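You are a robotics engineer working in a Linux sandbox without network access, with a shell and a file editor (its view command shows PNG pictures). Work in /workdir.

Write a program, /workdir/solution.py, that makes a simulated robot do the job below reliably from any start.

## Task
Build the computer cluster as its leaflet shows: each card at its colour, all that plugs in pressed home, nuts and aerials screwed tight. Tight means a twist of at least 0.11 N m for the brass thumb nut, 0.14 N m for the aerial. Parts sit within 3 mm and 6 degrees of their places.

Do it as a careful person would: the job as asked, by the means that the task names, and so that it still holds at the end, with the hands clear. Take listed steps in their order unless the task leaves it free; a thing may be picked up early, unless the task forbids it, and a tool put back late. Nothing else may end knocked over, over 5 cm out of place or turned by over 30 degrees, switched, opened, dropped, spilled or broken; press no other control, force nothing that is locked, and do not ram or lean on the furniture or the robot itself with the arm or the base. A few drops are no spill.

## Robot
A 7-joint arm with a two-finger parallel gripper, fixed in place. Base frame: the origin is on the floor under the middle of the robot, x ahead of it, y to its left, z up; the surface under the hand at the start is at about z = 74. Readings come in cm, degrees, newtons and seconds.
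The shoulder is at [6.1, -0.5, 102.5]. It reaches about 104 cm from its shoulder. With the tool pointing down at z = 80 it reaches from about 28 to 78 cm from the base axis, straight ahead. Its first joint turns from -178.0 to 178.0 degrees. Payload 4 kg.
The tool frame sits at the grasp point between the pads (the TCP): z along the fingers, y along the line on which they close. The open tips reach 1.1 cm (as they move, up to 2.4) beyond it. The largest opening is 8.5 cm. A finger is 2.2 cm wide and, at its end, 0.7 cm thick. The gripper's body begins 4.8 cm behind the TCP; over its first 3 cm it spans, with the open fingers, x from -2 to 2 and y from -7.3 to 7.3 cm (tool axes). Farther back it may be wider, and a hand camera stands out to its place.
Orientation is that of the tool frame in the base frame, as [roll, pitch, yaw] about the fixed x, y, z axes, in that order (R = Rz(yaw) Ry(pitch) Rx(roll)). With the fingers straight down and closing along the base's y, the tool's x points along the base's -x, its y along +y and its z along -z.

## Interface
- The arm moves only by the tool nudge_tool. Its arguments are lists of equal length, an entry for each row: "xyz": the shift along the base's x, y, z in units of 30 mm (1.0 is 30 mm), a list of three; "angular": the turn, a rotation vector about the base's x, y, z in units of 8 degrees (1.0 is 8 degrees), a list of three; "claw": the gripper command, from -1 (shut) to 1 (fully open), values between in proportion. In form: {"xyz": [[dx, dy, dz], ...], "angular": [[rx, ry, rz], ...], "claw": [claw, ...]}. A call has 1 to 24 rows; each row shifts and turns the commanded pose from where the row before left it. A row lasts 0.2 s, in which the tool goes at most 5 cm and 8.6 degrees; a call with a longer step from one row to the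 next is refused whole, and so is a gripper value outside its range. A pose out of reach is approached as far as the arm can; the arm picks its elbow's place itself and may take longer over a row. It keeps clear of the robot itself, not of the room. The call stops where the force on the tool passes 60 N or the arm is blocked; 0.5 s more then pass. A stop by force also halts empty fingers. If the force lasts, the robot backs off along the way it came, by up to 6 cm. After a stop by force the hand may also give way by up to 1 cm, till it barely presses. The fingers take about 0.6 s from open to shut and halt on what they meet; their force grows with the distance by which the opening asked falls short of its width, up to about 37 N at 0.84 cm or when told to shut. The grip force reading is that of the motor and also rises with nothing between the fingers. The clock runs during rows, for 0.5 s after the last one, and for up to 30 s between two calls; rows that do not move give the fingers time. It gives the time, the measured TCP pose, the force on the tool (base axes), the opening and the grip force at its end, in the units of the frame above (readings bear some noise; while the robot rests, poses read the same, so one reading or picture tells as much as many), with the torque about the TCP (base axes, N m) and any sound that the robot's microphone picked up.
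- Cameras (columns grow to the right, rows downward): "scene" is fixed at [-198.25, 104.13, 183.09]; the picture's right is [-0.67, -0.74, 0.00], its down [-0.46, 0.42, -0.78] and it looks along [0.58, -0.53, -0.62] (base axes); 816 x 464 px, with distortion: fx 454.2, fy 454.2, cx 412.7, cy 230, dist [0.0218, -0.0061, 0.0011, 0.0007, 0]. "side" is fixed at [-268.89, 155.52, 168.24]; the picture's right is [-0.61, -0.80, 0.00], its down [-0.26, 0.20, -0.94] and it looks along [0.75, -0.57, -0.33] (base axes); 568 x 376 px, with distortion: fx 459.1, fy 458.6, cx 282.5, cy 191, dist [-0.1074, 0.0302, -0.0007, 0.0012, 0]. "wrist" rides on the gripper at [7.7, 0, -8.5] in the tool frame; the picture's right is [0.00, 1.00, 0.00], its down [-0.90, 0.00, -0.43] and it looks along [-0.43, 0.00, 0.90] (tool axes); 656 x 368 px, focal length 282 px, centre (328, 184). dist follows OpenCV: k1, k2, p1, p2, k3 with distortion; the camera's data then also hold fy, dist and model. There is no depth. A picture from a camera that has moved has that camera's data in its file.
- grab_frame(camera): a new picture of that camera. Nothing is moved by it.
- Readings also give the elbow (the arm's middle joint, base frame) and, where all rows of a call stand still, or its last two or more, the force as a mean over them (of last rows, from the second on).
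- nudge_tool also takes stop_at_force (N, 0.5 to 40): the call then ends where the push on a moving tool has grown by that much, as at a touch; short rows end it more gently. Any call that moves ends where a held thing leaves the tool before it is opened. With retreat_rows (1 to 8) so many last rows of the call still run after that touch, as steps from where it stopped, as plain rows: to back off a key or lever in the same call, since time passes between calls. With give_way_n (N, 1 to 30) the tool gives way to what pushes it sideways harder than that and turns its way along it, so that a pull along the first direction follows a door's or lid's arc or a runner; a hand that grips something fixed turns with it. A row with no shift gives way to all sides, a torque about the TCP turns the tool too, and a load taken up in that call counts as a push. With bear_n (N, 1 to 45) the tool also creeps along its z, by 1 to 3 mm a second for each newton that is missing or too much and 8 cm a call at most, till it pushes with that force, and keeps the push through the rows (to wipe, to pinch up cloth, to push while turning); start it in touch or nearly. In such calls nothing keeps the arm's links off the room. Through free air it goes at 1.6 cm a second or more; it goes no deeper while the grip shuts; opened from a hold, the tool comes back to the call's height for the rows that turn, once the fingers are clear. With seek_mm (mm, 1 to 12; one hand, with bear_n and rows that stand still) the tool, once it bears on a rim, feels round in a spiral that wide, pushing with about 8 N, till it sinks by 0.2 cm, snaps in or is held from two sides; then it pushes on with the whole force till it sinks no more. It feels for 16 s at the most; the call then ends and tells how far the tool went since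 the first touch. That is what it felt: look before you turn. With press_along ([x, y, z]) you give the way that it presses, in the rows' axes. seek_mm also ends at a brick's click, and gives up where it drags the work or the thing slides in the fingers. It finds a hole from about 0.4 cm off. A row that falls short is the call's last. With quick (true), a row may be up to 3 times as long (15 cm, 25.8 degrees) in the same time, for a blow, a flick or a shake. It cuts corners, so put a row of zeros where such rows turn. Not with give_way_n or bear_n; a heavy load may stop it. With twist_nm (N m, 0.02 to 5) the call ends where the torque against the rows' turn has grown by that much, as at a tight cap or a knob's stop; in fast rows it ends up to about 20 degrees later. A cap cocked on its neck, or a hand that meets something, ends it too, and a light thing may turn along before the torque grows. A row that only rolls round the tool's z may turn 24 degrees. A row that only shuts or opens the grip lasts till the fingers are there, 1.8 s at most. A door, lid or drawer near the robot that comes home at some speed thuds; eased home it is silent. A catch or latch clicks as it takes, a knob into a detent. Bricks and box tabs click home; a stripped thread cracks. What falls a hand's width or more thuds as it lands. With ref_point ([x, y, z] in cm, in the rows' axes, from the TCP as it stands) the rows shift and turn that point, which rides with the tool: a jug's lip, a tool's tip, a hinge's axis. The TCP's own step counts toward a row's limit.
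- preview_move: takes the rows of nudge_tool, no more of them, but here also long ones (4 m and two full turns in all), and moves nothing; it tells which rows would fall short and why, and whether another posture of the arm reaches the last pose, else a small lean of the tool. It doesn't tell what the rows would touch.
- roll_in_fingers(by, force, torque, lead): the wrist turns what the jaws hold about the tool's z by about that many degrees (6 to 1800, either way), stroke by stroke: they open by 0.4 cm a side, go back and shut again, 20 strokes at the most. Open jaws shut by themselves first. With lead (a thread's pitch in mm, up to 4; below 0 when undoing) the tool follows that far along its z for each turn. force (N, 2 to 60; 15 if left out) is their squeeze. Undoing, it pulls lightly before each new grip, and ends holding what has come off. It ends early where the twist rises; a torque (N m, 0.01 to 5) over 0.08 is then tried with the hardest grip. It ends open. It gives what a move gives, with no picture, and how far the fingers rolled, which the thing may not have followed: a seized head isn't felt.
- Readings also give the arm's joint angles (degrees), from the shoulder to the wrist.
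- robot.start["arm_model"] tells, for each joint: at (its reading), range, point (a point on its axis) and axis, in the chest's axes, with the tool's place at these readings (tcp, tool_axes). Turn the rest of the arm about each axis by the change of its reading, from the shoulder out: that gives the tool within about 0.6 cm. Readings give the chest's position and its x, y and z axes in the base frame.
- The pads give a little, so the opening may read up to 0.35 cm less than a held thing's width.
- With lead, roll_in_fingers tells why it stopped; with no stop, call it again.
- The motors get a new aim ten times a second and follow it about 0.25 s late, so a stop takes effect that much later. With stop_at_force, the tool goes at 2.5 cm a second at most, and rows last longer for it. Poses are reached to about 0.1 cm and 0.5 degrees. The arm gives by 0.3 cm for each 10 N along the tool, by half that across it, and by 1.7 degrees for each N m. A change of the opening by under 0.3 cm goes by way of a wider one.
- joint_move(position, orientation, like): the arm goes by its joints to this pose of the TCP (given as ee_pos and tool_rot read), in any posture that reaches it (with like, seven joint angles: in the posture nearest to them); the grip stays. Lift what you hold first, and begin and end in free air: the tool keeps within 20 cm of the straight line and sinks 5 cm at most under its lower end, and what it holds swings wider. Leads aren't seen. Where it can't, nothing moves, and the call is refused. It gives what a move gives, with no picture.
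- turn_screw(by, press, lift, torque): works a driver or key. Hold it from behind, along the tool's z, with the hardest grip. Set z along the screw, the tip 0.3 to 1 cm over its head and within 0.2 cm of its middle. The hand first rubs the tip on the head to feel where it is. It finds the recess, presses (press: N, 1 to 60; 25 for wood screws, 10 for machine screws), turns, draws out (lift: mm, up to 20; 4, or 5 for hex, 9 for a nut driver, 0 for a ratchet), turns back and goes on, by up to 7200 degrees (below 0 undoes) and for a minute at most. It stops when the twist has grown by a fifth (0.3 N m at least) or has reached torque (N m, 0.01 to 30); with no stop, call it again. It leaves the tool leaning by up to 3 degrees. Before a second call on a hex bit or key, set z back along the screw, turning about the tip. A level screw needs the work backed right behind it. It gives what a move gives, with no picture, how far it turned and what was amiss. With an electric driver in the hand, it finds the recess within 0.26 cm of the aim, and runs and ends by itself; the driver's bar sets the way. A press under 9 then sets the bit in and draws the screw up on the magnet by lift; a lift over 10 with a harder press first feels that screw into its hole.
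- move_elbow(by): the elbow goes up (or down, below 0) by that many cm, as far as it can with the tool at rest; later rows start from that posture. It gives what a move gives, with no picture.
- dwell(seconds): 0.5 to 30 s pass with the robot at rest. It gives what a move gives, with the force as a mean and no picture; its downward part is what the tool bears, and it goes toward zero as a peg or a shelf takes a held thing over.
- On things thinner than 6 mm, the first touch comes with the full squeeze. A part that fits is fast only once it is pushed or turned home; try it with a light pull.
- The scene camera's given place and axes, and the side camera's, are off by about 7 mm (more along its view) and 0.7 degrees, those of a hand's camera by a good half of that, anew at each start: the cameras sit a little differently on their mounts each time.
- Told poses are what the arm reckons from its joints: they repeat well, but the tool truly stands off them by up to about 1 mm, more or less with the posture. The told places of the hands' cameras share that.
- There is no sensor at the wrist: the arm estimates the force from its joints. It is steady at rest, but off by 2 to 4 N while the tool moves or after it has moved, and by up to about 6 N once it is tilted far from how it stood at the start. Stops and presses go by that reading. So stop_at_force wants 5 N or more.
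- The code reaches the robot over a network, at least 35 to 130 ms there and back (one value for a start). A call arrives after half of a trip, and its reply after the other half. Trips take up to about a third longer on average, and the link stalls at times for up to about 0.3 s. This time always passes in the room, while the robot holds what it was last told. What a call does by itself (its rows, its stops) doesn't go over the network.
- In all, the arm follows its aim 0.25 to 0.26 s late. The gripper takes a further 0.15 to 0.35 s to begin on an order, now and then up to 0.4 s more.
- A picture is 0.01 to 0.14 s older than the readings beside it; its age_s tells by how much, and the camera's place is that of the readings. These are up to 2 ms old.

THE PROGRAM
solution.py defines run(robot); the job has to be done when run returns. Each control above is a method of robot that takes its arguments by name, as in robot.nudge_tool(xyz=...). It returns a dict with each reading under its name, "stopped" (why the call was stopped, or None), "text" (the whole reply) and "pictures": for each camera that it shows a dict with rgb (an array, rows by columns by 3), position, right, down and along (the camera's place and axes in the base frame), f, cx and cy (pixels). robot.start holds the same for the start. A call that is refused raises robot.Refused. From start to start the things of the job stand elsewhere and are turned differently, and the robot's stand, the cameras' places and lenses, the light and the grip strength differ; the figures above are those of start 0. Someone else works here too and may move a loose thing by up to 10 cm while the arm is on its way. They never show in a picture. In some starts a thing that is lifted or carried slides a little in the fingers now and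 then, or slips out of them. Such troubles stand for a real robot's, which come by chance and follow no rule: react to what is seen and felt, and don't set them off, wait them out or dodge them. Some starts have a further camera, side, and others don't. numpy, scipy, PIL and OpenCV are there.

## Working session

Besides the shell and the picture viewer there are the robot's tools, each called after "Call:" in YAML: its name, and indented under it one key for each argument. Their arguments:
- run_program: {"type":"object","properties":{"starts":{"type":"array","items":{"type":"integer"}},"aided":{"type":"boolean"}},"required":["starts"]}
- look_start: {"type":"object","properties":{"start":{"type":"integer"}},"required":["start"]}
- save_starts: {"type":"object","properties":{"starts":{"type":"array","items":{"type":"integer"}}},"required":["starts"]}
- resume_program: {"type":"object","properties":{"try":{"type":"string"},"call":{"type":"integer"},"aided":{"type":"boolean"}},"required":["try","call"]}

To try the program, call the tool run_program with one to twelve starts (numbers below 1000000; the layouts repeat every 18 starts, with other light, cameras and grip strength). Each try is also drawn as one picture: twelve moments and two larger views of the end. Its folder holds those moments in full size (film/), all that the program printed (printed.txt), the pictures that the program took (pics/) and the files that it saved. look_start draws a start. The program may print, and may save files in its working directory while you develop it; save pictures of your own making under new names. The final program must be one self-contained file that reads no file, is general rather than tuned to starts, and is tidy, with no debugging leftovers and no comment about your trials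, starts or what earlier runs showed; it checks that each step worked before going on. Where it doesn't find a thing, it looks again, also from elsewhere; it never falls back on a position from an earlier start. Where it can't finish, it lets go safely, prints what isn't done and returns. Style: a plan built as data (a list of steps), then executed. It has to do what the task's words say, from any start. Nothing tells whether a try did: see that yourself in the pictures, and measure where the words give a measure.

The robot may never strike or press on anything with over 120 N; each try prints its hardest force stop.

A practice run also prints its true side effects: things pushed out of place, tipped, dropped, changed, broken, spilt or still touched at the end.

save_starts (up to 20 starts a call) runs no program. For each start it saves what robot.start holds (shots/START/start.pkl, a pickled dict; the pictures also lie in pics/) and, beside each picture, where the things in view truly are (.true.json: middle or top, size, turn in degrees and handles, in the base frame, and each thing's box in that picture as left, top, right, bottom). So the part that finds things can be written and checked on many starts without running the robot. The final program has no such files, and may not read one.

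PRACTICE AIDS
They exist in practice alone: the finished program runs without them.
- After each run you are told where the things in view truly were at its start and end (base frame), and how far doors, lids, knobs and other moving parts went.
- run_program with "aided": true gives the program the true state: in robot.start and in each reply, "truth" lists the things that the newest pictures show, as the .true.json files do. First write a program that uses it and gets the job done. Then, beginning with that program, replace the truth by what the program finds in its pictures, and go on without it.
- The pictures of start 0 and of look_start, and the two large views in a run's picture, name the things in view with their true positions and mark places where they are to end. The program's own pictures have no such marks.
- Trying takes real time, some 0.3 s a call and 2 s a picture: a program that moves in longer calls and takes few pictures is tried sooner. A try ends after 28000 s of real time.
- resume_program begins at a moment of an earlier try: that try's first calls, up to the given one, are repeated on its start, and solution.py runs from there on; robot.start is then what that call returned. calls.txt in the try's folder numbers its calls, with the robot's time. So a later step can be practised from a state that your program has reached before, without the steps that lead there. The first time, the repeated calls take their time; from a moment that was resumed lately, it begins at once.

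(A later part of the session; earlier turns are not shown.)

```bash
cd /workdir && cat src/c_vision.py src/d_search.py
```

```text
# ---------------------------------------------------------------- matching models to pictures

NOMINAL_MOUNT = pose((7.7, 0, -8.5), np.c_[[0, 1, 0], unit(np.array([-0.903, 0, -0.4296])),
                                           unit(np.array([-0.4296, 0, 0.903]))])


@dataclass
class Lens:
    """How the wrist camera differs from what is told: its place on the mount and its colour cast."""
    offset: np.ndarray = field(default_factory=pose)
    gain: np.ndarray = field(default_factory=lambda: np.ones(3, np.float32))


def shaded(colour, upward):
    """The colour of a face whose normal points upward by so much."""
    dimming = 1 - np.clip(upward, -0.3, 1)
    return np.maximum(colour - dimming * (0.38 * colour + 25), 5)


def tone(colours):
    """Logarithmic brightness and chroma."""
    logs = np.log(colours + 15)
    brightness = logs @ np.full(3, 1 / 3, np.float32)
    return brightness, logs - brightness[..., None]


def likeness(colours, paint):
    """From 0 to 1, how well the colours pass for the paint in some light."""
    brightness, chroma = tone(colours)
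    brightest, hue = tone(paint)
    darkest = tone(shaded(paint, 0))[0]
    hue = hue * np.clip((chroma * hue).sum(-1) / ((hue * hue).sum(-1) + 1e-6), 0.8, 2)[..., None]
    leeway = 0.025 + 0.15 * norm(hue, axis=-1) + 3 * np.exp(-brightness) + 360 * np.exp(-2 * brightest)
    off_hue = norm(chroma - hue, axis=-1) / leeway
    off_light = (brightness - np.clip(brightness, darkest - 0.3, brightest + 0.3)) / 0.2
    return np.exp(-(off_hue ** 2 + off_light ** 2) / 2)


def likeness_in_glare(colours, paint):
    """The likeness, allowing that bright colours may be washed out by a reflection."""
    bright = colours.max(-1, keepdims=True) > 200
    return np.max([likeness(np.maximum(colours - bright * np.float32(veil), 0), paint) * (1 - veil / 500)
                   for veil in (0, 50, 100, 150)], axis=0)


@lru_cache(maxsize=None)
def likeness_table(paint, measure=likeness):
    """The likeness of 64 x 64 x 64 colours to a paint, from 0 to 255."""
    return np.uint8(255 * measure(5 * np.indices((64,) * 3, np.float32).reshape(3, -1).T, np.float32(paint[:3])))


class View:
    """A wrist picture, with the told pose of its camera and the fingers that show in it."""

    def __init__(self, picture, opening, lens):
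        self.rgb = picture["rgb"]
        self.focal = picture["f"]
        self.centre = np.array([picture["cx"], picture["cy"]]) - 0.5
        left, _, right = np.linalg.svd(np.c_[picture["right"], picture["down"], picture["along"]])
        self.told = pose(picture["position"], left @ right)
        self.hand = hand_shape(round(opening, 1), False), self.told @ inverse(NOMINAL_MOUNT)
        self.lens = lens

    @property
    def camera(self):
        return self.told @ self.lens.offset

    @cached_property
    def smooth(self):
        return cv2.GaussianBlur(self.rgb * self.lens.gain, (0, 0), 0.6)

    @cached_property
    def colour_index(self):
        return np.int32(np.minimum(np.rint(self.smooth / 5), 63) @ np.float32([64 * 64, 64, 1]))

    @cached_property
    def ridges(self):
        """From 0 to 1, how clearly each pixel lies on a sharp edge that runs across the picture."""
        slope = norm(np.gradient(cv2.blur(np.log(self.smooth + 15), (5, 1)), axis=0), axis=2)
        sharp = np.maximum(slope - cv2.blur(slope, (1, 7)), 0)
        return sharp / (cv2.dilate(sharp, np.ones((5, 1))) + 0.03)

    def pixels(self, local):
        """Pixels of points that are given in the camera's frame."""
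        return local[..., :2] / np.maximum(local[..., 2:], 0.5) * self.focal + self.centre

    def project(self, points):
        return self.pixels(apply(inverse(self.camera), points))

    def rays(self, pixels):
        return np.c_[(pixels - self.centre) / self.focal, np.ones(len(pixels))]

    def at_height(self, pixels, height):
        camera = self.camera
        rays = self.rays(np.atleast_2d(pixels)) @ camera[:3, :3].T
        return camera[:3, 3] + rays * (height - camera[2, 3]) / np.minimum(rays[:, 2:], -1e-3)

    def inside(self, pixels, margin=3):
        size = np.array(self.rgb.shape[1::-1])
        return ((pixels > margin) & (pixels < size - 1 - margin)).all(-1)

    def colours(self, pixels):
        """Colours at an array (n, m, 2) of pixels."""
        return cv2.remap(self.smooth, pixels.astype(np.float32), None, cv2.INTER_LINEAR,
                         borderMode=cv2.BORDER_REPLICATE)


class Tracer:
    """Casts a view's rays at bodies, which are (shape, pose) pairs."""

    def __init__(self, view, bodies):
        self.view = view
        bodies = bodies + [view.hand]
        to_camera = inverse(view.camera)
        self.up = to_camera[:3, 2]
        self.planes = np.vstack([s.planes @ inverse(to_camera @ at) for s, at in bodies]).T.astype(np.float32)
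        corners = np.vstack([apply(to_camera @ at, s.corners) for s, at in bodies])
        pixels = view.pixels(corners)
        self.low, self.high = pixels.min(1), pixels.max(1)
        self.high[corners[..., 2].max(1) < 0.5] = -np.inf
        self.paints = np.vstack([s.paints for s, _ in bodies] + [MAT])

    def cast(self, pixels):
        """Depth, solid (-1 for none) and face normal at which each pixel's ray ends."""
        pixels = np.asarray(pixels, float)
        depth = np.full(len(pixels), np.inf)
        solid = np.full(len(pixels), -1)
        normal = np.tile(self.up, (len(pixels), 1))
        near = np.flatnonzero(((self.low < pixels.max(0, initial=-np.inf))
                               & (self.high > pixels.min(0, initial=np.inf))).all(1))
        (x, y), (left, top), (right, bottom) = pixels.T, self.low[near].T[..., None], self.high[near].T[..., None]
        which, ray = np.nonzero((x > left) & (x < right) & (y > top) & (y < bottom))
        planes = self.planes.take(near[which], axis=2)
        across, down, _ = np.float32(self.view.rays(pixels)[ray].T)
        slope = planes[0] * across + planes[1] * down + planes[2] + 1e-12
        reach = -planes[3] / slope
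        entries = np.where(slope < 0, reach, -np.inf)
        entry = entries.max(0)
        hits = np.flatnonzero((entry > 0) & (entry < np.where(slope > 0, reach, np.inf).min(0)))
        hits = hits[np.argsort(-entry[hits])]
        depth[ray[hits]], solid[ray[hits]] = entry[hits], near[which[hits]]
        normal[ray[hits]] = planes[:3, entries[:, hits].argmax(0), hits].T
        return depth, solid, normal

    def shades(self, pixels):
        """Expected colour, how sure that colour is, and the solid at each pixel."""
        _, solid, normal = self.cast(pixels)
        return shaded(self.paints[solid, :3], normal @ self.up[:, None]), self.paints[solid, 3], solid


class Outline:
    """Points on those edges of a shape that a view should show, with the contrast expected."""

    def __init__(self, view, shape, at, others, spacing=4.0):
        self.view = view
        local = inverse(view.camera) @ at
        ends = apply(local, shape.edges)
        facing = np.einsum("efk,ek->ef", shape.edge_normals @ local[:3, :3].T, ends[:, 0]) < 0
        shown = facing.any(1) & ~(shape.outline_only & facing.all(1)) & (ends[..., 2].min(1) > 1)
        run = np.diff(view.pixels(ends), axis=1)[:, 0]
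        length = norm(run, axis=1)
        counts = np.minimum(np.where(shown & (length > 1.5), np.ceil(length / spacing), 0), 150)
        counts = counts.astype(int)
        edge = np.repeat(np.arange(len(counts)), counts)
        share = (np.arange(len(edge)) - (np.cumsum(counts) - counts)[edge] + 0.5) / counts[edge]
        points = shape.edges[edge, 0] + share[:, None] * (shape.edges[edge, 1] - shape.edges[edge, 0])
        inside = view.inside(view.pixels(apply(local, points)))
        edge, points = edge[inside], points[inside]
        across = unit(run[edge, ::-1] * [1, -1])
        seen = apply(local, points)
        pixels = view.pixels(seen)
        tracer = Tracer(view, [(shape, at)] + others)
        probes = pixels + np.array([-2.5, -0.8, 0.8, 2.5])[:, None, None] * across
        colour, sure, solid = (a.reshape((4, len(edge)) + a.shape[1:])
                               for a in tracer.shades(probes.reshape(-1, 2)))
        contrasts = np.diff(colour, axis=0)
        size, contrast = norm(contrasts[1], axis=1), unit(contrasts[1])
        rival = np.maximum((contrasts[0] * contrast).sum(1), (contrasts[2] * contrast).sum(1))
        inner = solid[1:3] == shape.edge_solid[edge]
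        keep = ((tracer.cast(pixels)[0] > seen[:, 2] - 0.04) & inner.any(0) & (sure.min(0) >= 0)
                & (size > 15) & (rival < 0.7 * size))
        inward = np.where(inner[1], 1, -1)[:, None]
        self.points, self.across, self.contrast = points[keep], (across * inward)[keep], (contrast * inward)[keep]
        self.paints = shape.paints[shape.edge_solid[edge[keep]]]
        self.sure = (sure[1:3].min(0) * np.clip(size / 60 - 0.5, 0, 1))[keep]
        self.weight = np.clip(size / 80, 0.2, 1)[keep] * np.where(self.paints[:, 3] > FINS[3], 1, 0.3)

    def match(self, at, reach):
        """Offset (pixels) from each point to the likeliest edge within reach, and its weight."""
        if not len(self.points):
            return np.zeros(0), np.zeros(0)
        steps = np.arange(-reach - 1, reach + 1.1, 0.5)
        line = self.view.project(apply(at, self.points))[:, None] + steps[:, None] * self.across[:, None]
        along = self.across[:, None, ::-1] * [-1, 1]
        profile = sum(self.view.colours(line + k * along) for k in (-1.2, 0, 1.2)) / 3
        slope = profile[:, 2:] - profile[:, :-2]
        size, sure = norm(slope, axis=2), self.sure[:, None]
        agreement = np.einsum("nsk,nk->ns", slope, self.contrast) / (size + 1e-6)
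        strength = size * (1 - sure + sure * np.clip(0.4 + 1.5 * agreement, 0, 1))
        left, middle, right, steps = strength[:, :-2], strength[:, 1:-1], strength[:, 2:], steps[2:-2]
        clarity = np.where((middle >= left) & (middle > right) & (middle > 5), middle / (middle + 15), 0)
        hue = tone(self.paints[:, None, :3])[1]
        vivid = norm(hue[:, 0], axis=1) > 0.3
        tint = (tone(profile[vivid, 4:])[1] * hue[vivid]).sum(2) / (hue[vivid] ** 2).sum(2)
        clarity[vivid] *= np.clip(2 * tint, 0.15, 1)
        best = (clarity * np.exp(-(steps / reach) ** 2)).argmax(1)
        left, middle, right, clarity = (a[np.arange(len(best)), best] for a in (left, middle, right, clarity))
        fine = 0.25 * (right - left) / np.maximum(2 * middle - left - right, 1e-6)
        return steps[best] + np.clip(fine, -0.25, 0.25), clarity * self.weight

    def gradient(self, at):
        """The points in the base frame, and how each one's offset grows as it moves."""
        camera = self.view.camera
        points = apply(at, self.points)
        local = apply(inverse(camera), points)
        slope = np.c_[self.across, -(self.across * local[:, :2]).sum(1) / local[:, 2]]
        return points, (slope * self.view.focal / local[:, 2:]) @ camera[:3, :3].T


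def fit(shape, at, views, others, slack, reaches=(4, 2.5, 1.5), pivot=None, lens_slack=None):
    """The pose near the given one at which the shape's edges lie on those in the views.

    Slack tells how far it may be off: three shifts and three turns (degrees) of the pivot,
    a frame that moves with it. With lens_slack the camera's offset on its mount is fitted too.
    """
    start, lens = at, views[0].lens
    pivot = pose(start[:3, 3]) if pivot is None else pivot
    spread = np.r_[slack, lens_slack or [1e-5] * 6] * np.tile(np.repeat([1, np.pi / 180], 3), 2)
    frame = block_diag(pivot[:3, :3], pivot[:3, :3], np.eye(6))
    frame[3:6, :3] = np.cross(pivot[:3, 3] - start[:3, 3], pivot[:3, :3], axis=0)
    stiffness = frame @ np.diag(spread ** -2) @ frame.T
    for reach in reaches:
        rows = []
        for view in views:
            outline = Outline(view, shape, at, others)
            points, slope = outline.gradient(at)
            mount = view.told[:3, :3]
            rows.append(np.c_[slope, np.cross(points - at[:3, 3], slope), -slope @ mount,
                              np.cross(slope, points - view.camera[:3, 3]) @ mount,
                              np.transpose(outline.match(at, reach))])
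        rows = np.vstack(rows)
        slopes, offsets, weights = rows[:, :12], rows[:, 12], rows[:, 13]
        home = np.r_[step_between(at, start), step_between(lens.offset, pose()) * bool(lens_slack)]
        step = np.zeros(12)
        for tolerance in reach * np.array([0.6, 0.4, 0.3, 0.25]):
            weighted = slopes.T * weights / (1 + ((offsets - slopes @ step) / tolerance) ** 2)
            step = np.linalg.solve(weighted @ slopes + stiffness, weighted @ offsets + stiffness @ home)
        at = moved(at, step[:6])
        if lens_slack:
            lens.offset = moved(lens.offset, step[6:])
    return at


def resemblance(shape, at, views, others):
    """From 0 to 1, how well the views show the shape at that pose; and on how many points."""
    edges, weights, tints = [], [], []
    for view in views:
        outline = Outline(view, shape, at, others, 3)
        if len(outline.points) < 4:
            continue
        offsets, found = outline.match(at, 3)
        tolerance = max(1.0, 0.07 * view.focal / norm(view.camera[:3, 3] - at[:3, 3]))
        edges.extend(found * np.exp(-(offsets / tolerance) ** 2 / 2))
        weights.extend(outline.weight)
        rim = view.project(apply(at, outline.points))
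        grid = np.stack(np.meshgrid(*np.linspace(rim.min(0), rim.max(0), 18)[1:-1].T), -1).reshape(-1, 2)
        solid = Tracer(view, [(shape, at)] + others).cast(grid)[1]
        own = (solid >= 0) & (solid < len(shape.solids))
        colours, paints = view.colours(grid[None])[0, own], shape.paints[solid[own]]
        glaring = (paints[:, 3] < 1) & ((colours / view.lens.gain).max(1) > 240)
        tints.extend(np.maximum(likeness_in_glare(colours, paints[:, :3]), 0.6 * glaring))
    if not tints:
        return 0.0, 0
    return sum(edges) / sum(weights) * min(1, np.mean(tints) / 0.6), len(edges)


class Imprint:
    """How a part looked in the fingers when they shut, to tell later how it has slid between the pads."""
    SLIDES = np.array(list(itertools.product(np.arange(-10, 31) * 0.04, np.arange(-36, 37) * 0.3, (0, 1, 2))))

    def __init__(self, view, shape, place, tool, others):
        self.place, self.slide = place, np.zeros(3)
        corners = view.project(apply(tool @ place, shape.corners)).reshape(-1, 2)
        (left, top), (right, bottom) = np.int32(corners.min(0) - 4), np.int32(corners.max(0) + 4)
        pixels = np.mgrid[left:right:max((right - left) // 12, 2), top:bottom].reshape(2, -1).T
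        pixels = pixels[view.inside(pixels)]
        tracer, depth = Tracer(view, [(shape, tool @ place)] + others), np.full(len(pixels), np.nan)
        for down in (3, -3, 0):
            casts = [tracer.cast(pixels + (aside, down)) for aside in (0, -3, 3)]
            own = np.all([(solid >= 0) & (solid < len(shape.solids)) for _, solid, _ in casts], axis=0)
< truncated lines 292-304 >
...).as_matrix()
        moves[:, :3, 3] = np.outer(down + pivot, EZ) - pivot[:, None] * moves[:, :3, 2]
        points, scores = np.c_[self.points, np.ones(len(self.points))], []
        for chunk in np.array_split(inverse(view.camera) @ tool @ moves, 30):
            pixels = view.pixels(points @ chunk[:, :3].swapaxes(1, 2)).astype(np.float32)
            ridges = cv2.remap(view.ridges, pixels, None, cv2.INTER_LINEAR)
            scores.extend(unit(ridges - ridges.mean(1, keepdims=True)) @ unit(self.ridges - self.ridges.mean()))
        scores = np.array(scores)
        change = norm((self.SLIDES - self.slide) / (0.5, 5, np.inf), axis=1)
        best = np.argmax(np.maximum(scores, 0.22) - 0.15 * (change > 0.2) - 0.04 * change)
        debug("imprint", self.SLIDES[best], scores[best], scores[change <= 0.2].max(), scores[change > 0.2].max())
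        self.slide = self.SLIDES[best]
        return moves[best] @ self.place

# ---------------------------------------------------------------- searching the table

def best_views(shape, at, views, others, count=4):
    """The views that show the shape largest and least hidden."""
    points = apply(at, np.vstack([shape.solids[0].corners, shape.middle]) * 0.7 + shape.middle * 0.3)
    merits = []
    for view in views:
        local = apply(inverse(view.camera), points)
        pixels = view.pixels(local)
        shown = view.inside(pixels) & (local[:, 2] > 2)
        if shown.any():
            shown &= Tracer(view, others).cast(pixels)[0] > local[:, 2] - 0.3
        merits.append(shown.mean() ** 2 / norm(local[-1]))
    return [views[k] for k in np.argsort(merits)[::-1][:count] if merits[k] > 0]


def ring_round(points, margin, height, count=20):
    """Evenly spaced points round the given ones, as seen from above."""
    ring = points[ConvexHull(points[:, :2]).vertices] * [1, 1, 0] + EZ * height
    sides = np.roll(ring, -1, 0) - ring
    ends = np.r_[0, np.cumsum(norm(sides, axis=1))]
    share, side = np.modf(np.interp((np.arange(count) + 0.5) * ends[-1] / count, ends, np.arange(len(ends))))
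    side = side.astype(int)
    return ring[side] + share[:, None] * sides[side] + margin * unit(np.cross(sides[side], EZ))


def template(shape, rest):
    """Points on and round a resting shape, each with a paint and a weight for or against it."""
    shape = Shape([solid.placed(rest) for solid in shape.solids])
    spots = shape.low + (shape.high - shape.low) * (np.arange(1, 45)[:, None] * [0.7549, 0.5698, 0] % 1)
    slope = shape.planes[..., 2] + 1e-9
    heights = -(np.einsum("sfk,nk->nsf", shape.planes[..., :2], spots[:, :2]) + shape.planes[..., 3]) / slope
    tops = np.where(slope > 0, heights, np.inf).min(2)
    tops[tops < np.where(slope < 0, heights, -np.inf).max(2)] = -np.inf
    spots[:, 2] = tops.max(1) - 0.15
    on_top = [(spot, shape.solids[k].paint) for spot, k in zip(spots, tops.argmax(1)) if spot[2] > -np.inf]
    top_paint = statistics.mode(paint for _, paint in on_top)
    top_height = np.median([spot[2] for spot, _ in on_top])
    main, corners = shape.solids[0], shape.corners.reshape(-1, 3)
    points = [(spot, paint, 1 / len(on_top)) for spot, paint in on_top]
    for ring, paint, weight in (
            (ring_round(corners, 0.8, top_height), top_paint, -1),
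            (ring_round(main.corners, -0.3, main.corners[:, 2].min() + 0.3), main.paint, 0.7),
            (ring_round(corners, 1.5, TABLE, 12), MAT, 0.5), (ring_round(corners, 1.5, TABLE, 12), WOOD, 0.5)):
        points += [(spot, paint, weight / len(ring)) for spot in ring]
    return points


class TableMap:
    """Looks at a patch of the table from several views at once, for things not yet known."""
    CELL = 0.4

    def __init__(self, views, bodies, low, high):
        self.views, self.low = views, np.asarray(low, float)
        self.size = tuple(int(cells) for cells in (high - self.low) / self.CELL)
        self.free = [self.unexplained(view, bodies) for view in views]
        self.tinted, self.layers = {}, {}

    @staticmethod
    def unexplained(view, bodies):
        """The pixels that neither the hand nor a known body covers."""
        mask = np.ones(view.rgb.shape[:2], np.uint8)
        for shape, at in bodies + [view.hand]:
            for corners in apply(inverse(view.camera) @ at, shape.corners):
                if corners[:, 2].max() > 1:
                    cv2.fillConvexPoly(mask, cv2.convexHull(view.pixels(corners).astype(np.int32)), 0)
        return cv2.erode(mask, np.ones((5, 5)))

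    def layer(self, paint, height):
        """For each cell at that height, how much like the paint it looks."""
        if paint not in self.tinted:
            self.tinted[paint] = [
                cv2.blur(cv2.merge([likeness_table(paint)[view.colour_index] * free, 255 * free]), (3, 3))
                for view, free in zip(self.views, self.free)]
        if (paint, height) not in self.layers:
            total = np.float32(0)
            plane = np.array([[self.CELL, 0, self.low[0]], [0, self.CELL, self.low[1]], [0, 0, height], EZ])
            for view, image in zip(self.views, self.tinted[paint]):
                lens = np.c_[EX * view.focal, EY * view.focal, [*view.centre, 1]]
                total = total + cv2.warpPerspective(image, lens @ (inverse(view.camera) @ plane)[:3], self.size,
                                                    flags=cv2.INTER_LINEAR | cv2.WARP_INVERSE_MAP)
            self.layers[paint, height] = (total[..., 0] + 25) / (total[..., 1] + 180)
        return self.layers[paint, height]

    def clear_spots(self):
        """Places on the table, each with its distance from the table's edge and from unknown things."""
        bare = np.maximum(self.layer(MAT, TABLE), self.layer(WOOD, TABLE))
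        room = cv2.distanceTransform(cv2.medianBlur(np.uint8(bare > 0.12), 5), cv2.DIST_L2, 3)
        cells = np.indices(self.size).T[::2, ::2].reshape(-1, 2)
        return self.low + cells * self.CELL, room[::2, ::2].ravel() * self.CELL

    def candidates(self, points, symmetry, count):
        """The likeliest poses of a template, each with its score."""
        spots = np.array([spot for spot, _, _ in points])
        radius = norm(spots[:, :2], axis=1).max()
        edge = int(radius / self.CELL) + 2
        keys = [(paint, round(spot[2] * 3) / 3, weight) for spot, paint, weight in points]
        layers = {key: np.pad(self.layer(*key[:2]), edge, constant_values=0.14) * key[2] for key in set(keys)}
        yaws = np.arange(0, 360 / symmetry, 5 if radius > 5 else 15) if symmetry else [0]
        best, best_yaw = np.zeros((2,) + self.size[::-1], np.float32)
        for yaw in yaws:
            score = np.zeros_like(best)
            for key, (x, y, _) in zip(keys, np.rint(apply(turn(EZ, yaw), spots) / self.CELL).astype(int) + edge):
                score += layers[key][y:y + self.size[1], x:x + self.size[0]]
            best_yaw[score > best] = yaw
            best = np.maximum(best, score)
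        found = []
        while len(found) < count and best.max() > 0.55:
            _, score, _, (x, y) = cv2.minMaxLoc(best)
            found.append((score, pose([*(self.low + np.array([x, y]) * self.CELL), 0]) @ turn(EZ, best_yaw[y, x])))
            cv2.circle(best, (x, y), int(0.6 * radius / self.CELL) + 1, 0, -1)
        return found


def search(table_map, kind, shape, others):
    """The poses at which the views show a thing of that kind, with their scores, the best first."""
    rests = [raised(rest, TABLE) for rest in kind.rests]
    marks = [(spot + TABLE * EZ, paint, weight) for spot, paint, weight in kind.marks]
    guesses = [(score, at, rest) for rest in rests for score, at in table_map.candidates(
        marks or template(shape, rest), kind.symmetry if abs(rest[2, 2]) > 0.99 else 1, 5)]
    guesses.sort(key=lambda guess: -guess[0])
    found = []
    for rank, (_, at, rest) in enumerate(guesses[:5 + 2 * len(rests)]):
        views = best_views(shape, at @ rest, table_map.views, others)
        yaws = (0, 180) if kind.symmetry == 1 or abs(rest[2, 2]) < 0.99 else (0,)
        if rank < len(rests) and shape.radius < 6 and kind.symmetry:
            yaws = [yaw + more for yaw in yaws for more in (0, 45, 90, 135)]
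        for yaw in yaws if views else ():
            fitted = fit(shape, at @ turn(EZ, yaw) @ rest, views, others, (2, 2, 0.01, 0.03, 0.03, 30), (7, 5, 3, 2))
            score, points = resemblance(shape, fitted, views, others)
            found.append((score * points / (points + 15), fitted))
    return sorted(found, key=lambda entry: -entry[0])


class Silhouettes:
    """Looks in several views at once for a part in any pose, as it may have fallen on other things."""

    def __init__(self, views, bodies, shape):
        self.views, self.bodies, self.shape = views, bodies, shape
        self.chance = np.random.default_rng(0)
        paint = shape.solids[0].paint
        self.clues = [self.clues_in(view, paint) for view in views]
        points, self.normals = self.skin(paint, 150)
        self.centre = points.mean(0)
        self.points = points - self.centre

    def skin(self, paint, count):
        """Points all over the part's surface where it has the paint, with their normals."""
        hulls = [ConvexHull(solid.corners) for solid in self.shape.solids if solid.paint == paint]
        triangles = np.vstack([hull.points[hull.simplices] for hull in hulls])
        areas = np.cumsum(norm(np.cross(*(triangles[:, k] - triangles[:, 0] for k in (1, 2))), axis=1))
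        which = np.searchsorted(areas, (np.arange(count) + 0.5) * areas[-1] / count)
        points = np.einsum("nc,nck->nk", self.chance.dirichlet([0.8] * 3, count), triangles[which])
        normals = np.vstack([hull.equations[:, :3] for hull in hulls])[which]
        bare = [self.shape.distance(point[None], 1) > 0 for point in points + 0.001 * normals]
        return np.float32(points[bare]), np.float32(normals[bare])

    def clues_in(self, view, paint):
        """For each pixel, how much more it looks like the paint than like what is known there; and that one's depth."""
        tracer, (height, width) = Tracer(view, self.bodies), view.rgb.shape[:2]
        casts = [tracer.cast(row)[:2] for row in np.mgrid[:width:2, :height:2].T + 0.5]
        depth, solid = (np.repeat(np.repeat(image, 2, 0), 2, 1)[:height, :width] for image in zip(*casts))
        known = np.zeros((height, width), np.uint8)
        for expected in {tuple(row) for row in tracer.paints}:
            mask = cv2.dilate(np.uint8((tracer.paints == expected).all(1))[solid], np.ones((5, 5)))
            for other in (MAT, WOOD) if expected == MAT else (expected,):
                known = np.maximum(known, mask * likeness_table(other)[view.colour_index])
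        own, known = likeness_table(paint, likeness_in_glare)[view.colour_index] / 255, known / 255
        return cv2.merge([np.float32((own - known - 0.04) / (own + known + 0.1)), np.float32(np.minimum(depth, 999))])

    def read(self, points):
        """For each view, its camera's place, and the clue at each point with whether that point is in sight."""
        for view, image in zip(self.views, self.clues):
            local = apply(np.float32(inverse(view.camera)), np.float32(points))
            clue, depth = cv2.split(cv2.remap(image, np.float32(view.pixels(local)), None, cv2.INTER_NEAREST))
            yield view.camera[:3, 3], clue, depth > np.maximum(local[..., 2], 1)

    def seeds(self, centre, span, count):
        """The spots over the table that look most like the part from all sides."""
        steps = np.arange(-span, span, 0.35)
        cells = np.stack(np.meshgrid(steps, steps, np.arange(0.3, 14, 0.35)), -1) + [*centre[:2], TABLE]
        merits = np.zeros(cells.shape[:3])
        for level in range(cells.shape[2]):
            _, clues, shown = map(np.array, zip(*self.read(cells[:, :, level])))
            merits[..., level] = ((clues * shown).sum(0) - 1) / (shown.sum(0) + 1)
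        merits, seeds = uniform_filter(merits, 3), []
        cells, merits = cells[merits > -0.15], merits[merits > -0.15]
        while len(cells) and len(seeds) < count:
            seeds.append(cells[merits.argmax()])
            farther = norm(cells - seeds[-1], axis=1) > self.shape.radius
            cells, merits = cells[farther], merits[farther]
        return seeds

    def cover(self, places, axes):
        """For each of many poses, the sum of the clues within the part's silhouettes."""
        points, total = self.points @ axes.swapaxes(1, 2) + places[:, None], 0
        for eye, clue, shown in self.read(points):
            facing = np.einsum("nk,nkj->nj", unit(eye - places), axes) @ self.normals.T
            total += (np.maximum(facing, 0) * np.where(points[..., 2] < TABLE - 0.1, -1, clue * shown)).mean(1)
        return total

    def climb(self, seed, groups=6, size=50):
        """The poses near the seed that cover most clues, each the best of a group of random walkers."""
        count, chance = groups * size, self.chance
        axes = Rotation.from_quat(chance.normal(size=(count, 4))).as_matrix()
        places, scores = np.tile(seed, (count, 1)), np.full(count, -np.inf)
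        for stride in np.geomspace(0.6, 0.03, 45):
            turned = Rotation.from_rotvec(chance.normal(0, stride, (count, 3))).as_matrix() @ axes
            shifted = places + chance.normal(0, 0.4 * stride * self.shape.radius, (count, 3))
            tried = self.cover(shifted, turned)
            better = tried > scores
            axes[better], places[better], scores[better] = turned[better], shifted[better], tried[better]
            ranks = np.argsort(-scores.reshape(groups, size))[:, np.arange(size) % (size * 3 // 4)]
            kept = (ranks + size * np.arange(groups)[:, None]).ravel()
            axes, places, scores = axes[kept], places[kept], scores[kept]
        return [(scores[k], pose(places[k], axes[k])) for k in range(0, count, size)]

    def search(self, centre, span):
        """The poses at which the views show the part, with their scores."""
        guesses, tried, found = [], [], []
        for seed in self.seeds(centre, span, 5):
            guesses += self.climb(seed)
        for _, guess in sorted(guesses, key=lambda entry: -entry[0]):
            views = best_views(self.shape, guess @ pose(-self.centre), self.views, self.bodies)
            if views and len(tried) < 16 and all(np.greater(apart(guess, at), (0.7, 15)).any() for at in tried):
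                for flip in (pose(), *(turn(axis, 180) for axis in np.eye(3))):
                    tried.append(guess @ flip)
                    at = fit(self.shape, tried[-1] @ pose(-self.centre), views, self.bodies,
                             (1, 1, 1, 20, 20, 20), (7, 5, 4, 3, 2), guess)
                    score, points = resemblance(self.shape, at, views, self.bodies)
                    found.append((score * points / (points + 15), at))
        return found
```

```bash
cd /workdir && sed -n 285,306p src/c_vision.py; cat src/e_arm.py src/f_scene.py
```

```text
        (left, top), (right, bottom) = np.int32(corners.min(0) - 4), np.int32(corners.max(0) + 4)
        pixels = np.mgrid[left:right:max((right - left) // 12, 2), top:bottom].reshape(2, -1).T
        pixels = pixels[view.inside(pixels)]
        tracer, depth = Tracer(view, [(shape, tool @ place)] + others), np.full(len(pixels), np.nan)
        for down in (3, -3, 0):
            casts = [tracer.cast(pixels + (aside, down)) for aside in (0, -3, 3)]
            own = np.all([(solid >= 0) & (solid < len(shape.solids)) for _, solid, _ in casts], axis=0)
            depth[own] = casts[0][0][own]
        hidden = Tracer(view, others)
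        keep = np.all([hidden.cast(pixels + (0, down))[0] > depth for down in (-4, 4)], axis=0)
        self.points = apply(inverse(tool) @ view.camera, view.rays(pixels[keep]) * depth[keep, None])
        self.ridges = view.ridges[pixels[keep, 1], pixels[keep, 0]]

    def find(self, view, tool):
        """The part's pose in the tool's frame, as a later view shows it."""
        if not len(self.points):
            return self.place
        down, angle, pivot = self.SLIDES.T
        moves = np.tile(pose(), (len(down), 1, 1))
        moves[:, :3, :3] = Rotation.from_rotvec(np.outer(angle, EY), degrees=True).as_matrix()
        moves[:, :3, 3] = np.outer(down + pivot, EZ) - pivot[:, None] * moves[:, :3, 2]
        points, scores = np.c_[self.points, np.ones(len(self.points))], []

# ---------------------------------------------------------------- moving the arm

WIDEST = 8.5
TOUCH = 8       # N


class Setback(Exception):
    """Something did not work as planned; the step can be tried again."""


def hand_pose(at, bearing, swing=(0, 0, 0)):
    """Fingers down with the camera on the side of the bearing, then swung by a rotation vector."""
    return moved(turn(EZ, bearing) @ turn(EX, 180), np.r_[at, swing])


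def lean_of(tool):
    return np.degrees(np.arccos(np.clip(-tool[2, 2], -1, 1)))


def withdrawn(tool, distance):
    """The tool drawn upward within the plane of its pads."""
    return pose(unit(EZ - tool[:3, 1] * tool[2, 1]) * distance) @ tool


class Arm:
    """The robot's arm and gripper, with their latest readings."""

    def __init__(self, robot):
        self.robot = robot
        self.aperture = WIDEST
        self.latched = False    # a plug was heard to snap home, and not to pop out again
        self.note(robot.start)
        model = robot.start["arm_model"]
        joints = np.array([model["point"][k] for k in (1, 3, 5)] + [model["tcp"]])
        self.upper_arm, self.forearm, self.hand_length = norm(np.diff(joints, axis=0), axis=1)
        shoulder = np.r_[model["point"][0][:2], joints[0, 2]]
        self.shoulder = robot.start["chest position"] + shoulder @ robot.start["chest axes"]

    def note(self, reply):
        self.at = pose(reply["ee_pos"], Rotation.from_euler("xyz", reply["tool_rot"], degrees=True).as_matrix())
        self.opening = reply["grip_width"]
        heard = str(reply.get("heard"))
        self.latched = (self.latched or "snap" in heard) and "pop" not in heard
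        self.reply = reply
        return reply

    def call(self, control, **arguments):
        try:
            return self.note(getattr(self.robot, control)(**arguments))
        except self.robot.Refused as refusal:
            raise Setback(str(refusal)) from refusal

    def to_wrist(self, tool):
        return tool[:3, 3] - self.hand_length * tool[:3, 2] - self.shoulder

    def to_elbow(self, wrist):
        """From the shoulder to the elbow at its highest."""
        along = unit(wrist)
        ahead = (self.upper_arm ** 2 - self.forearm ** 2 + wrist @ wrist) / (2 * norm(wrist))
        return along * ahead + unit(EZ - along * along[2]) * np.sqrt(max(self.upper_arm ** 2 - ahead ** 2, 0))

    def attitude(self, tool):
        """The wrist's roll, and the bearing and swing with which hand_pose gives the tool."""
        swing = unit(np.array([tool[1, 2], -tool[0, 2], 0])) * np.radians(lean_of(tool))
        outward = bearing_of(self.to_wrist(tool))
        roll = (bearing_of(cv2.Rodrigues(-swing)[0] @ tool[:3, 0]) - outward + 180) % 360 - 180
        return roll, outward + roll, swing

    def spans(self, tool):
        """Whether the arm gets there neither stretched, nor upright, nor bent too far."""
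        wrist = self.to_wrist(tool)
        if not 27 < norm(wrist) < self.upper_arm + self.forearm - 1.7 or abs(bearing_of(wrist)) > 112:
            return False
        elbow = self.to_elbow(wrist)
        return elbow[:2] @ unit(wrist[:2]) > 7 and unit(wrist - elbow) @ tool[:3, 2] > -0.3

    def reaches(self, tool):
        return self.spans(tool) and abs(self.attitude(tool)[0]) < 160

    def eased(self, tool):
        """The pose, leaned outward or inward as little as the arm needs to get there."""
        across = unit(np.cross(self.to_wrist(tool), EZ))
        leaned = (moved(tool, np.r_[0, 0, 0, across * np.radians(lean * way)])
                  for lean in range(0, 45, 3) for way in (1, -1))
        return next(filter(self.spans, leaned), tool)

    def line(self, start, end, stride):
        """Poses from start to end, turning the way round that the wrist allows."""
        first, last = (np.r_[tool[:3, 3], np.hstack(self.attitude(tool)[1:])] for tool in (start, end))
        change = last - first
        angle = abs(change[3]) + np.degrees(norm(change[4:]))
        count = int(max(norm(change[:3]) / stride, angle / 8.3)) + 1
        return [hand_pose(p[:3], p[3], p[4:]) for p in np.linspace(first, last, count + 1)]

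    def nudge(self, steps=((0,) * 6,), **options):
        steps = np.array(steps, float)
        return self.call("nudge_tool", xyz=(steps[:, :3] / 3).tolist(),
                         angular=(np.degrees(steps[:, 3:]) / 8).tolist(),
                         claw=[float(2 * self.aperture / WIDEST - 1)] * len(steps), **options)

    def glide(self, *targets, stride=4.0, **options):
        """Goes through the targets in straight lines."""
        path = [self.at]
        for target in targets:
            path += self.line(path[-1], target, stride)[1:]
        steps = [step_between(*pair) for pair in itertools.pairwise(path)]
        for first in range(0, len(steps), 24):
            if self.nudge(steps[first:first + 24], **options)["stopped"]:
                raise Setback(self.reply["stopped"])

    def creep(self, *targets):
        """Goes slowly through the targets, stops at a touch, and corrects what is left over."""
        self.glide(*targets, stride=2, stop_at_force=15)
        for within in (0.1, 0.2):
            distance, angle = apart(self.at, targets[-1])
            if distance > within or angle > 8 * within:
                self.glide(targets[-1], stop_at_force=15)
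        if apart(self.at, targets[-1])[0] > 0.4:
            raise Setback("the hand fell short of its pose")

    def touch(self, target):
        """Goes gently toward the target, till it meets something."""
        steps = [step_between(*pair) for pair in itertools.pairwise(self.line(self.at, target, 0.25))]
        self.nudge(steps[:24], stop_at_force=TOUCH)

    def set_opening(self, width):
        self.aperture = min(width, WIDEST)
        self.nudge()

    def lift_elbow(self):
        sag = (self.shoulder + self.to_elbow(self.to_wrist(self.at)) - self.reply["elbow"])[2]
        if sag > 1.5:
            self.call("move_elbow", by=float(sag))

    def unwind(self, target):
        """Goes to a pose in free air by the joints, into the plain posture with the elbow up."""
        roll, bearing, _ = self.attitude(target)
        self.call("joint_move", position=target[:3, 3].tolist(),
                  orientation=Rotation.from_matrix(target[:3, :3]).as_euler("xyz", degrees=True).tolist(),
                  like=[float(bearing - roll), 25, 0, 90, 0, 65, float(roll)])

# ---------------------------------------------------------------- keeping track of the things

SEEN = 0.25     # the least resemblance at which a thing counts as seen
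ASKEW = 0.87    # how far to trust a pose that is not a plain rest on the table
ON_TABLE = (1, 1, 0.01, 0.03, 0.03, 10)
IN_POCKET = (0.1, 0.1, 0.01, 0.3, 2, 1)
IN_SEAT = (0.03, 0.03, 0.3, 0.3, 1, 1)
IN_FINGERS = (0.001, 0.03, 0.001, 1, 0.01, 0.3)
ANYHOW = (1, 1, 0.5, 10, 10, 10)


@dataclass(eq=False)
class Thing:
    """A thing on the table, or one that a holder (the arm, the chassis or a rack) carries."""
    kind: Kind
    place: np.ndarray = None    # its pose, in the holder's frame if it has one
    holder: object = None
    missing: bool = True        # it is not at that place, or has not been found yet
    quality: float = 0.0        # its resemblance when it was last seen from nearby
    imprint: Imprint = None     # of its latest grip

    @property
    def at(self):
        return self.holder.at @ self.place if self.holder else self.place

    @property
    def middle(self):
        return apply(self.at, self.kind.shape.middle)

    def put(self, at, holder=None):
        self.place = inverse(holder.at) @ at if holder else at
        self.holder, self.missing = holder, False


class Scene:
    """What is known of the bench, and the ways to bring that up to date from pictures."""

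    def __init__(self, kinds):
        self.lens = Lens()
        self.chassis, self.leaflet = Thing(CHASSIS), Thing(LEAFLET)
        self.racks = [Thing(kind) for kind in RACKS]
        self.parts = [Thing(kind) for kind in kinds]
        self.first_clear_spots = self.clear_spots = None

    def bodies(self, *without):
        """The shapes and poses of the known things, but for the given ones and what they hold."""
        return [(thing.kind.shape, thing.at) for thing in [self.chassis, self.leaflet, *self.racks, *self.parts]
                if not thing.missing and thing not in without and thing.holder not in without]

    def held_by(self, holder):
        return [part for part in self.parts if part.holder is holder and not part.missing]

    def loaded_shape(self, thing):
        """The shape of a thing with what it holds; a rack not yet found is taken to be filled."""
        loads = [(part.kind, part.place) for part in self.held_by(thing)]
        if thing.missing:
            loads += [(kind, place) for kind, place in thing.kind.pockets if kind not in (POWER, RADIO)]
        solids = [solid.placed(place) for kind, place in loads for solid in kind.shape.solids]
        return Shape(thing.kind.shape.solids + solids) if solids else thing.kind.shape

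    def clear_spot(self, part, shoulder):
        """A place for a part on the bare table among the other things, with room for the hand and in easy reach."""
        spots, room = self.clear_spots
        known = [apply(at, shape.corners).reshape(-1, 3) for shape, at in self.bodies(part)]
        room = np.min([room, 1 - beyond(np.vstack(known), spots), *(beyond(body, spots) for body in known)], axis=0)
        merits = (np.minimum(room, 8) - 0.15 * abs(norm(spots - shoulder[:2], axis=1) - 48)
                  - 0.15 * norm(spots - self.chassis.middle[:2], axis=1))
        return pose([*spots[merits.argmax()], TABLE])

    def balance_colours(self, views):
        """Takes the colour cast from the mat, the only large thing that is more green than red."""
        colours = np.vstack([view.rgb[::4, ::4].reshape(-1, 3) for view in views]).astype(np.float32)
        red, green, _ = colours.T
        mat = colours[(green > 1.04 * red) & (green < 1.35 * red) & (green > 70)]
        if len(mat) > 1000:
            self.lens.gain = np.float32(MAT[:3]) / np.median(mat, 0)

    def calibrate(self, views):
        """Fits the camera's place on its mount together with the chassis."""
        self.chassis.put(fit(CHASSIS.shape, self.chassis.at, views, self.bodies(self.chassis),
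                             (1, 1, 0.02, 0.1, 0.1, 3), (9, 6, 4, 3, 2, 1.5, 1.5),
                             lens_slack=(0.4, 0.4, 0.6, 0.5, 0.5, 0.5)))

    def find_chassis(self, views, centre):
        """Tells whether the views show the chassis, once the camera is calibrated on it."""
        found = [(1.6 * SEEN, None, pose())]
        for _, at in self.sightings(self.chassis, views, centre, 90)[:3]:
            self.lens.offset = pose()
            self.chassis.put(at)
            self.calibrate(views)
            found.append((resemblance(CHASSIS.shape, self.chassis.at, views, [])[0], self.chassis.at, self.lens.offset))
        _, self.chassis.place, self.lens.offset = max(found, key=lambda entry: entry[0])
        self.chassis.missing = self.chassis.place is None
        return not self.chassis.missing

    def read_labels(self, views):
        """For each colour of card, the slot whose label has that colour."""
        shown = []
        for x in SLOTS:
            label = apply(self.chassis.at, [(x, LABEL_Y, BOARD_TOP + 0.01)])
            colours = []
            for view in views:
                pixel, tracer = view.project(label), Tracer(view, self.bodies())
                if view.inside(pixel)[0] and tuple(tracer.paints[tracer.cast(pixel)[1][0]]) == LABEL:
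                    colours.append(view.colours(pixel[None])[0, 0])
            if not colours:
                raise Setback("a slot's label could not be seen")
            shown.append(tone(np.median(colours, 0))[1])
        hues = {colour: tone(np.array(paint[:3]))[1] for colour, paint in CARD_PAINTS.items()}
        order = min(itertools.permutations(hues),
                    key=lambda colours: norm(np.array([hues[colour] for colour in colours]) - shown))
        return dict(zip(order, SLOTS))

    def sightings(self, thing, views, centre, span):
        """Where round the centre the views show the thing, the best first."""
        others = self.bodies(thing)
        table_map = TableMap(views, others, centre[:2] - span, centre[:2] + span)
        found = search(table_map, thing.kind, self.loaded_shape(thing), others)
        if thing.imprint and span < 30:
            found += [(ASKEW * score, at) for score, at in Silhouettes(views, others, thing.kind.shape).search(centre, span)]
        return sorted(((score, at) for score, at in found if norm(at[:2, 3] - centre[:2]) < span
                       and self.may_lie(thing, at)), key=lambda entry: -entry[0])

    def may_lie(self, thing, at):
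        """Whether a thing would bear on something there and overlap nothing; a fallen one needs a spot that was bare."""
        shape = thing.kind.shape
        if thing.imprint:
            spots, room = self.first_clear_spots
            if not room[norm(spots - apply(at, shape.middle)[:2], axis=1).argmin()]:
                return False
        gap, height = clearance(shape, at, self.bodies(thing)), apply(at, shape.corners)[..., 2].min() - TABLE
        return abs(min(gap, height)) < 0.4

    def refit(self, thing, views, slack, pivot=None):
        """The resemblance and pose of a thing near its known pose, or None if the views hide it."""
        shape, others = self.loaded_shape(thing), self.bodies(thing)
        fits = [fit(shape, thing.at, views, others, slack, reaches, pivot)
                for reaches in ((3, 2, 1.5), (12, 8, 5, 3, 2, 1.5))]
        near, far = ((*resemblance(shape, at, views, others), at) for at in fits)
        score, points, at = far if far[0] > 1.1 * near[0] else near
        return (score, at) if points > 12 else None

    def follow(self, thing, views):
        """Brings a thing's pose up to date, and tells whether it is still about where it was."""
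        slack, pivot = (IN_POCKET, thing.at) if thing.holder else (ON_TABLE, None)
        score, at = self.refit(thing, views, slack, pivot) or (0, None)
        debug("follow", thing, score, at)
        if score < max(SEEN, 0.55 * thing.quality):
            return False
        thing.put(at, thing.holder)
        return True

    def follow_along(self, part, view):
        """Finds where along its length a part stands between the fingers, and tells whether it does."""
        shape, others, found = part.kind.shape, self.bodies(part), []
        for shift in np.arange(-1.2, 1.3, 0.3):
            start = part.at @ pose(EY * shift)
            at = fit(shape, start, [view], others, (0.05, 0.5, 0.001, 0.01, 2, 3), (5, 3, 2, 1.5), start)
            found.append((resemblance(shape, at, [view], others)[0] - 0.02 * abs(shift), at))
        score, at = max(found, key=lambda entry: entry[0])
        debug("follow", part, score, at, np.array([entry[0] for entry in found]))
        part.put(part.at @ pose(EY * (inverse(part.at) @ at)[1, 3]))
        part.quality = 0
        return score > 0.7 * SEEN

    def shows(self, part, views):
        """Whether the views show a part in the place that it is thought to have."""
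        score, at = self.refit(part, views, IN_SEAT, part.at) or (0, None)
        debug("confirm", part, score, at)
        return score > SEEN / 2 and norm(apply(at, part.kind.shape.middle) - part.middle) < 1

    def follow_in_fingers(self, part, view):
        """Brings a held part's pose up to date: it may have slid between the pads, or hang askew."""
        shape, others, tool = part.kind.shape, self.bodies(part), part.holder.at
        slid, pads, found = tool @ part.imprint.find(view, tool), tool @ pose(1.7 * EZ), []
        for skew in (0, -2, 2) if part.kind in CARDS.values() else (0,):
            at = fit(shape, pads @ turn(EX, skew) @ inverse(pads) @ slid, [view], others, IN_FINGERS, pivot=pads)
            found.append((resemblance(shape, at, [view], others)[0] - 0.01 * abs(skew), at))
        score, at = max(found, key=lambda entry: entry[0])
        debug("held", part, score, at if score > 1.5 * SEEN else slid)
        part.put(at if score > 1.5 * SEEN else slid, part.holder)

    def fill_racks(self, views):
        """Looks in the racks' free pockets for the parts that are missing."""
        for part in self.parts:
            if part.missing:
                last_place, found = part.place, []
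                for holder, at in self.free_pockets(part.kind):
                    part.put(at, holder)
                    near = best_views(part.kind.shape, at, views, self.bodies(part))
                    seen = near and self.refit(part, near, IN_POCKET, at)
                    debug("pocket", part, *(seen or (0, None)))
                    if seen and seen[0] > SEEN:
                        found.append((*seen, holder))
                part.place, part.holder, part.missing = last_place, None, True
                if found:
                    part.put(*max(found, key=lambda entry: entry[0])[1:])

    def free_pockets(self, kind):
        """The racks' empty pockets that take the kind, as (rack, pose) pairs."""
        return [(holder, holder.at @ place) for holder in self.racks if not holder.missing
                for taken, place in holder.kind.pockets
                if np.allclose(taken.shape.high, kind.shape.high)
                and all(norm(part.place[:2, 3] - place[:2, 3]) > 1 for part in self.held_by(holder))]
```

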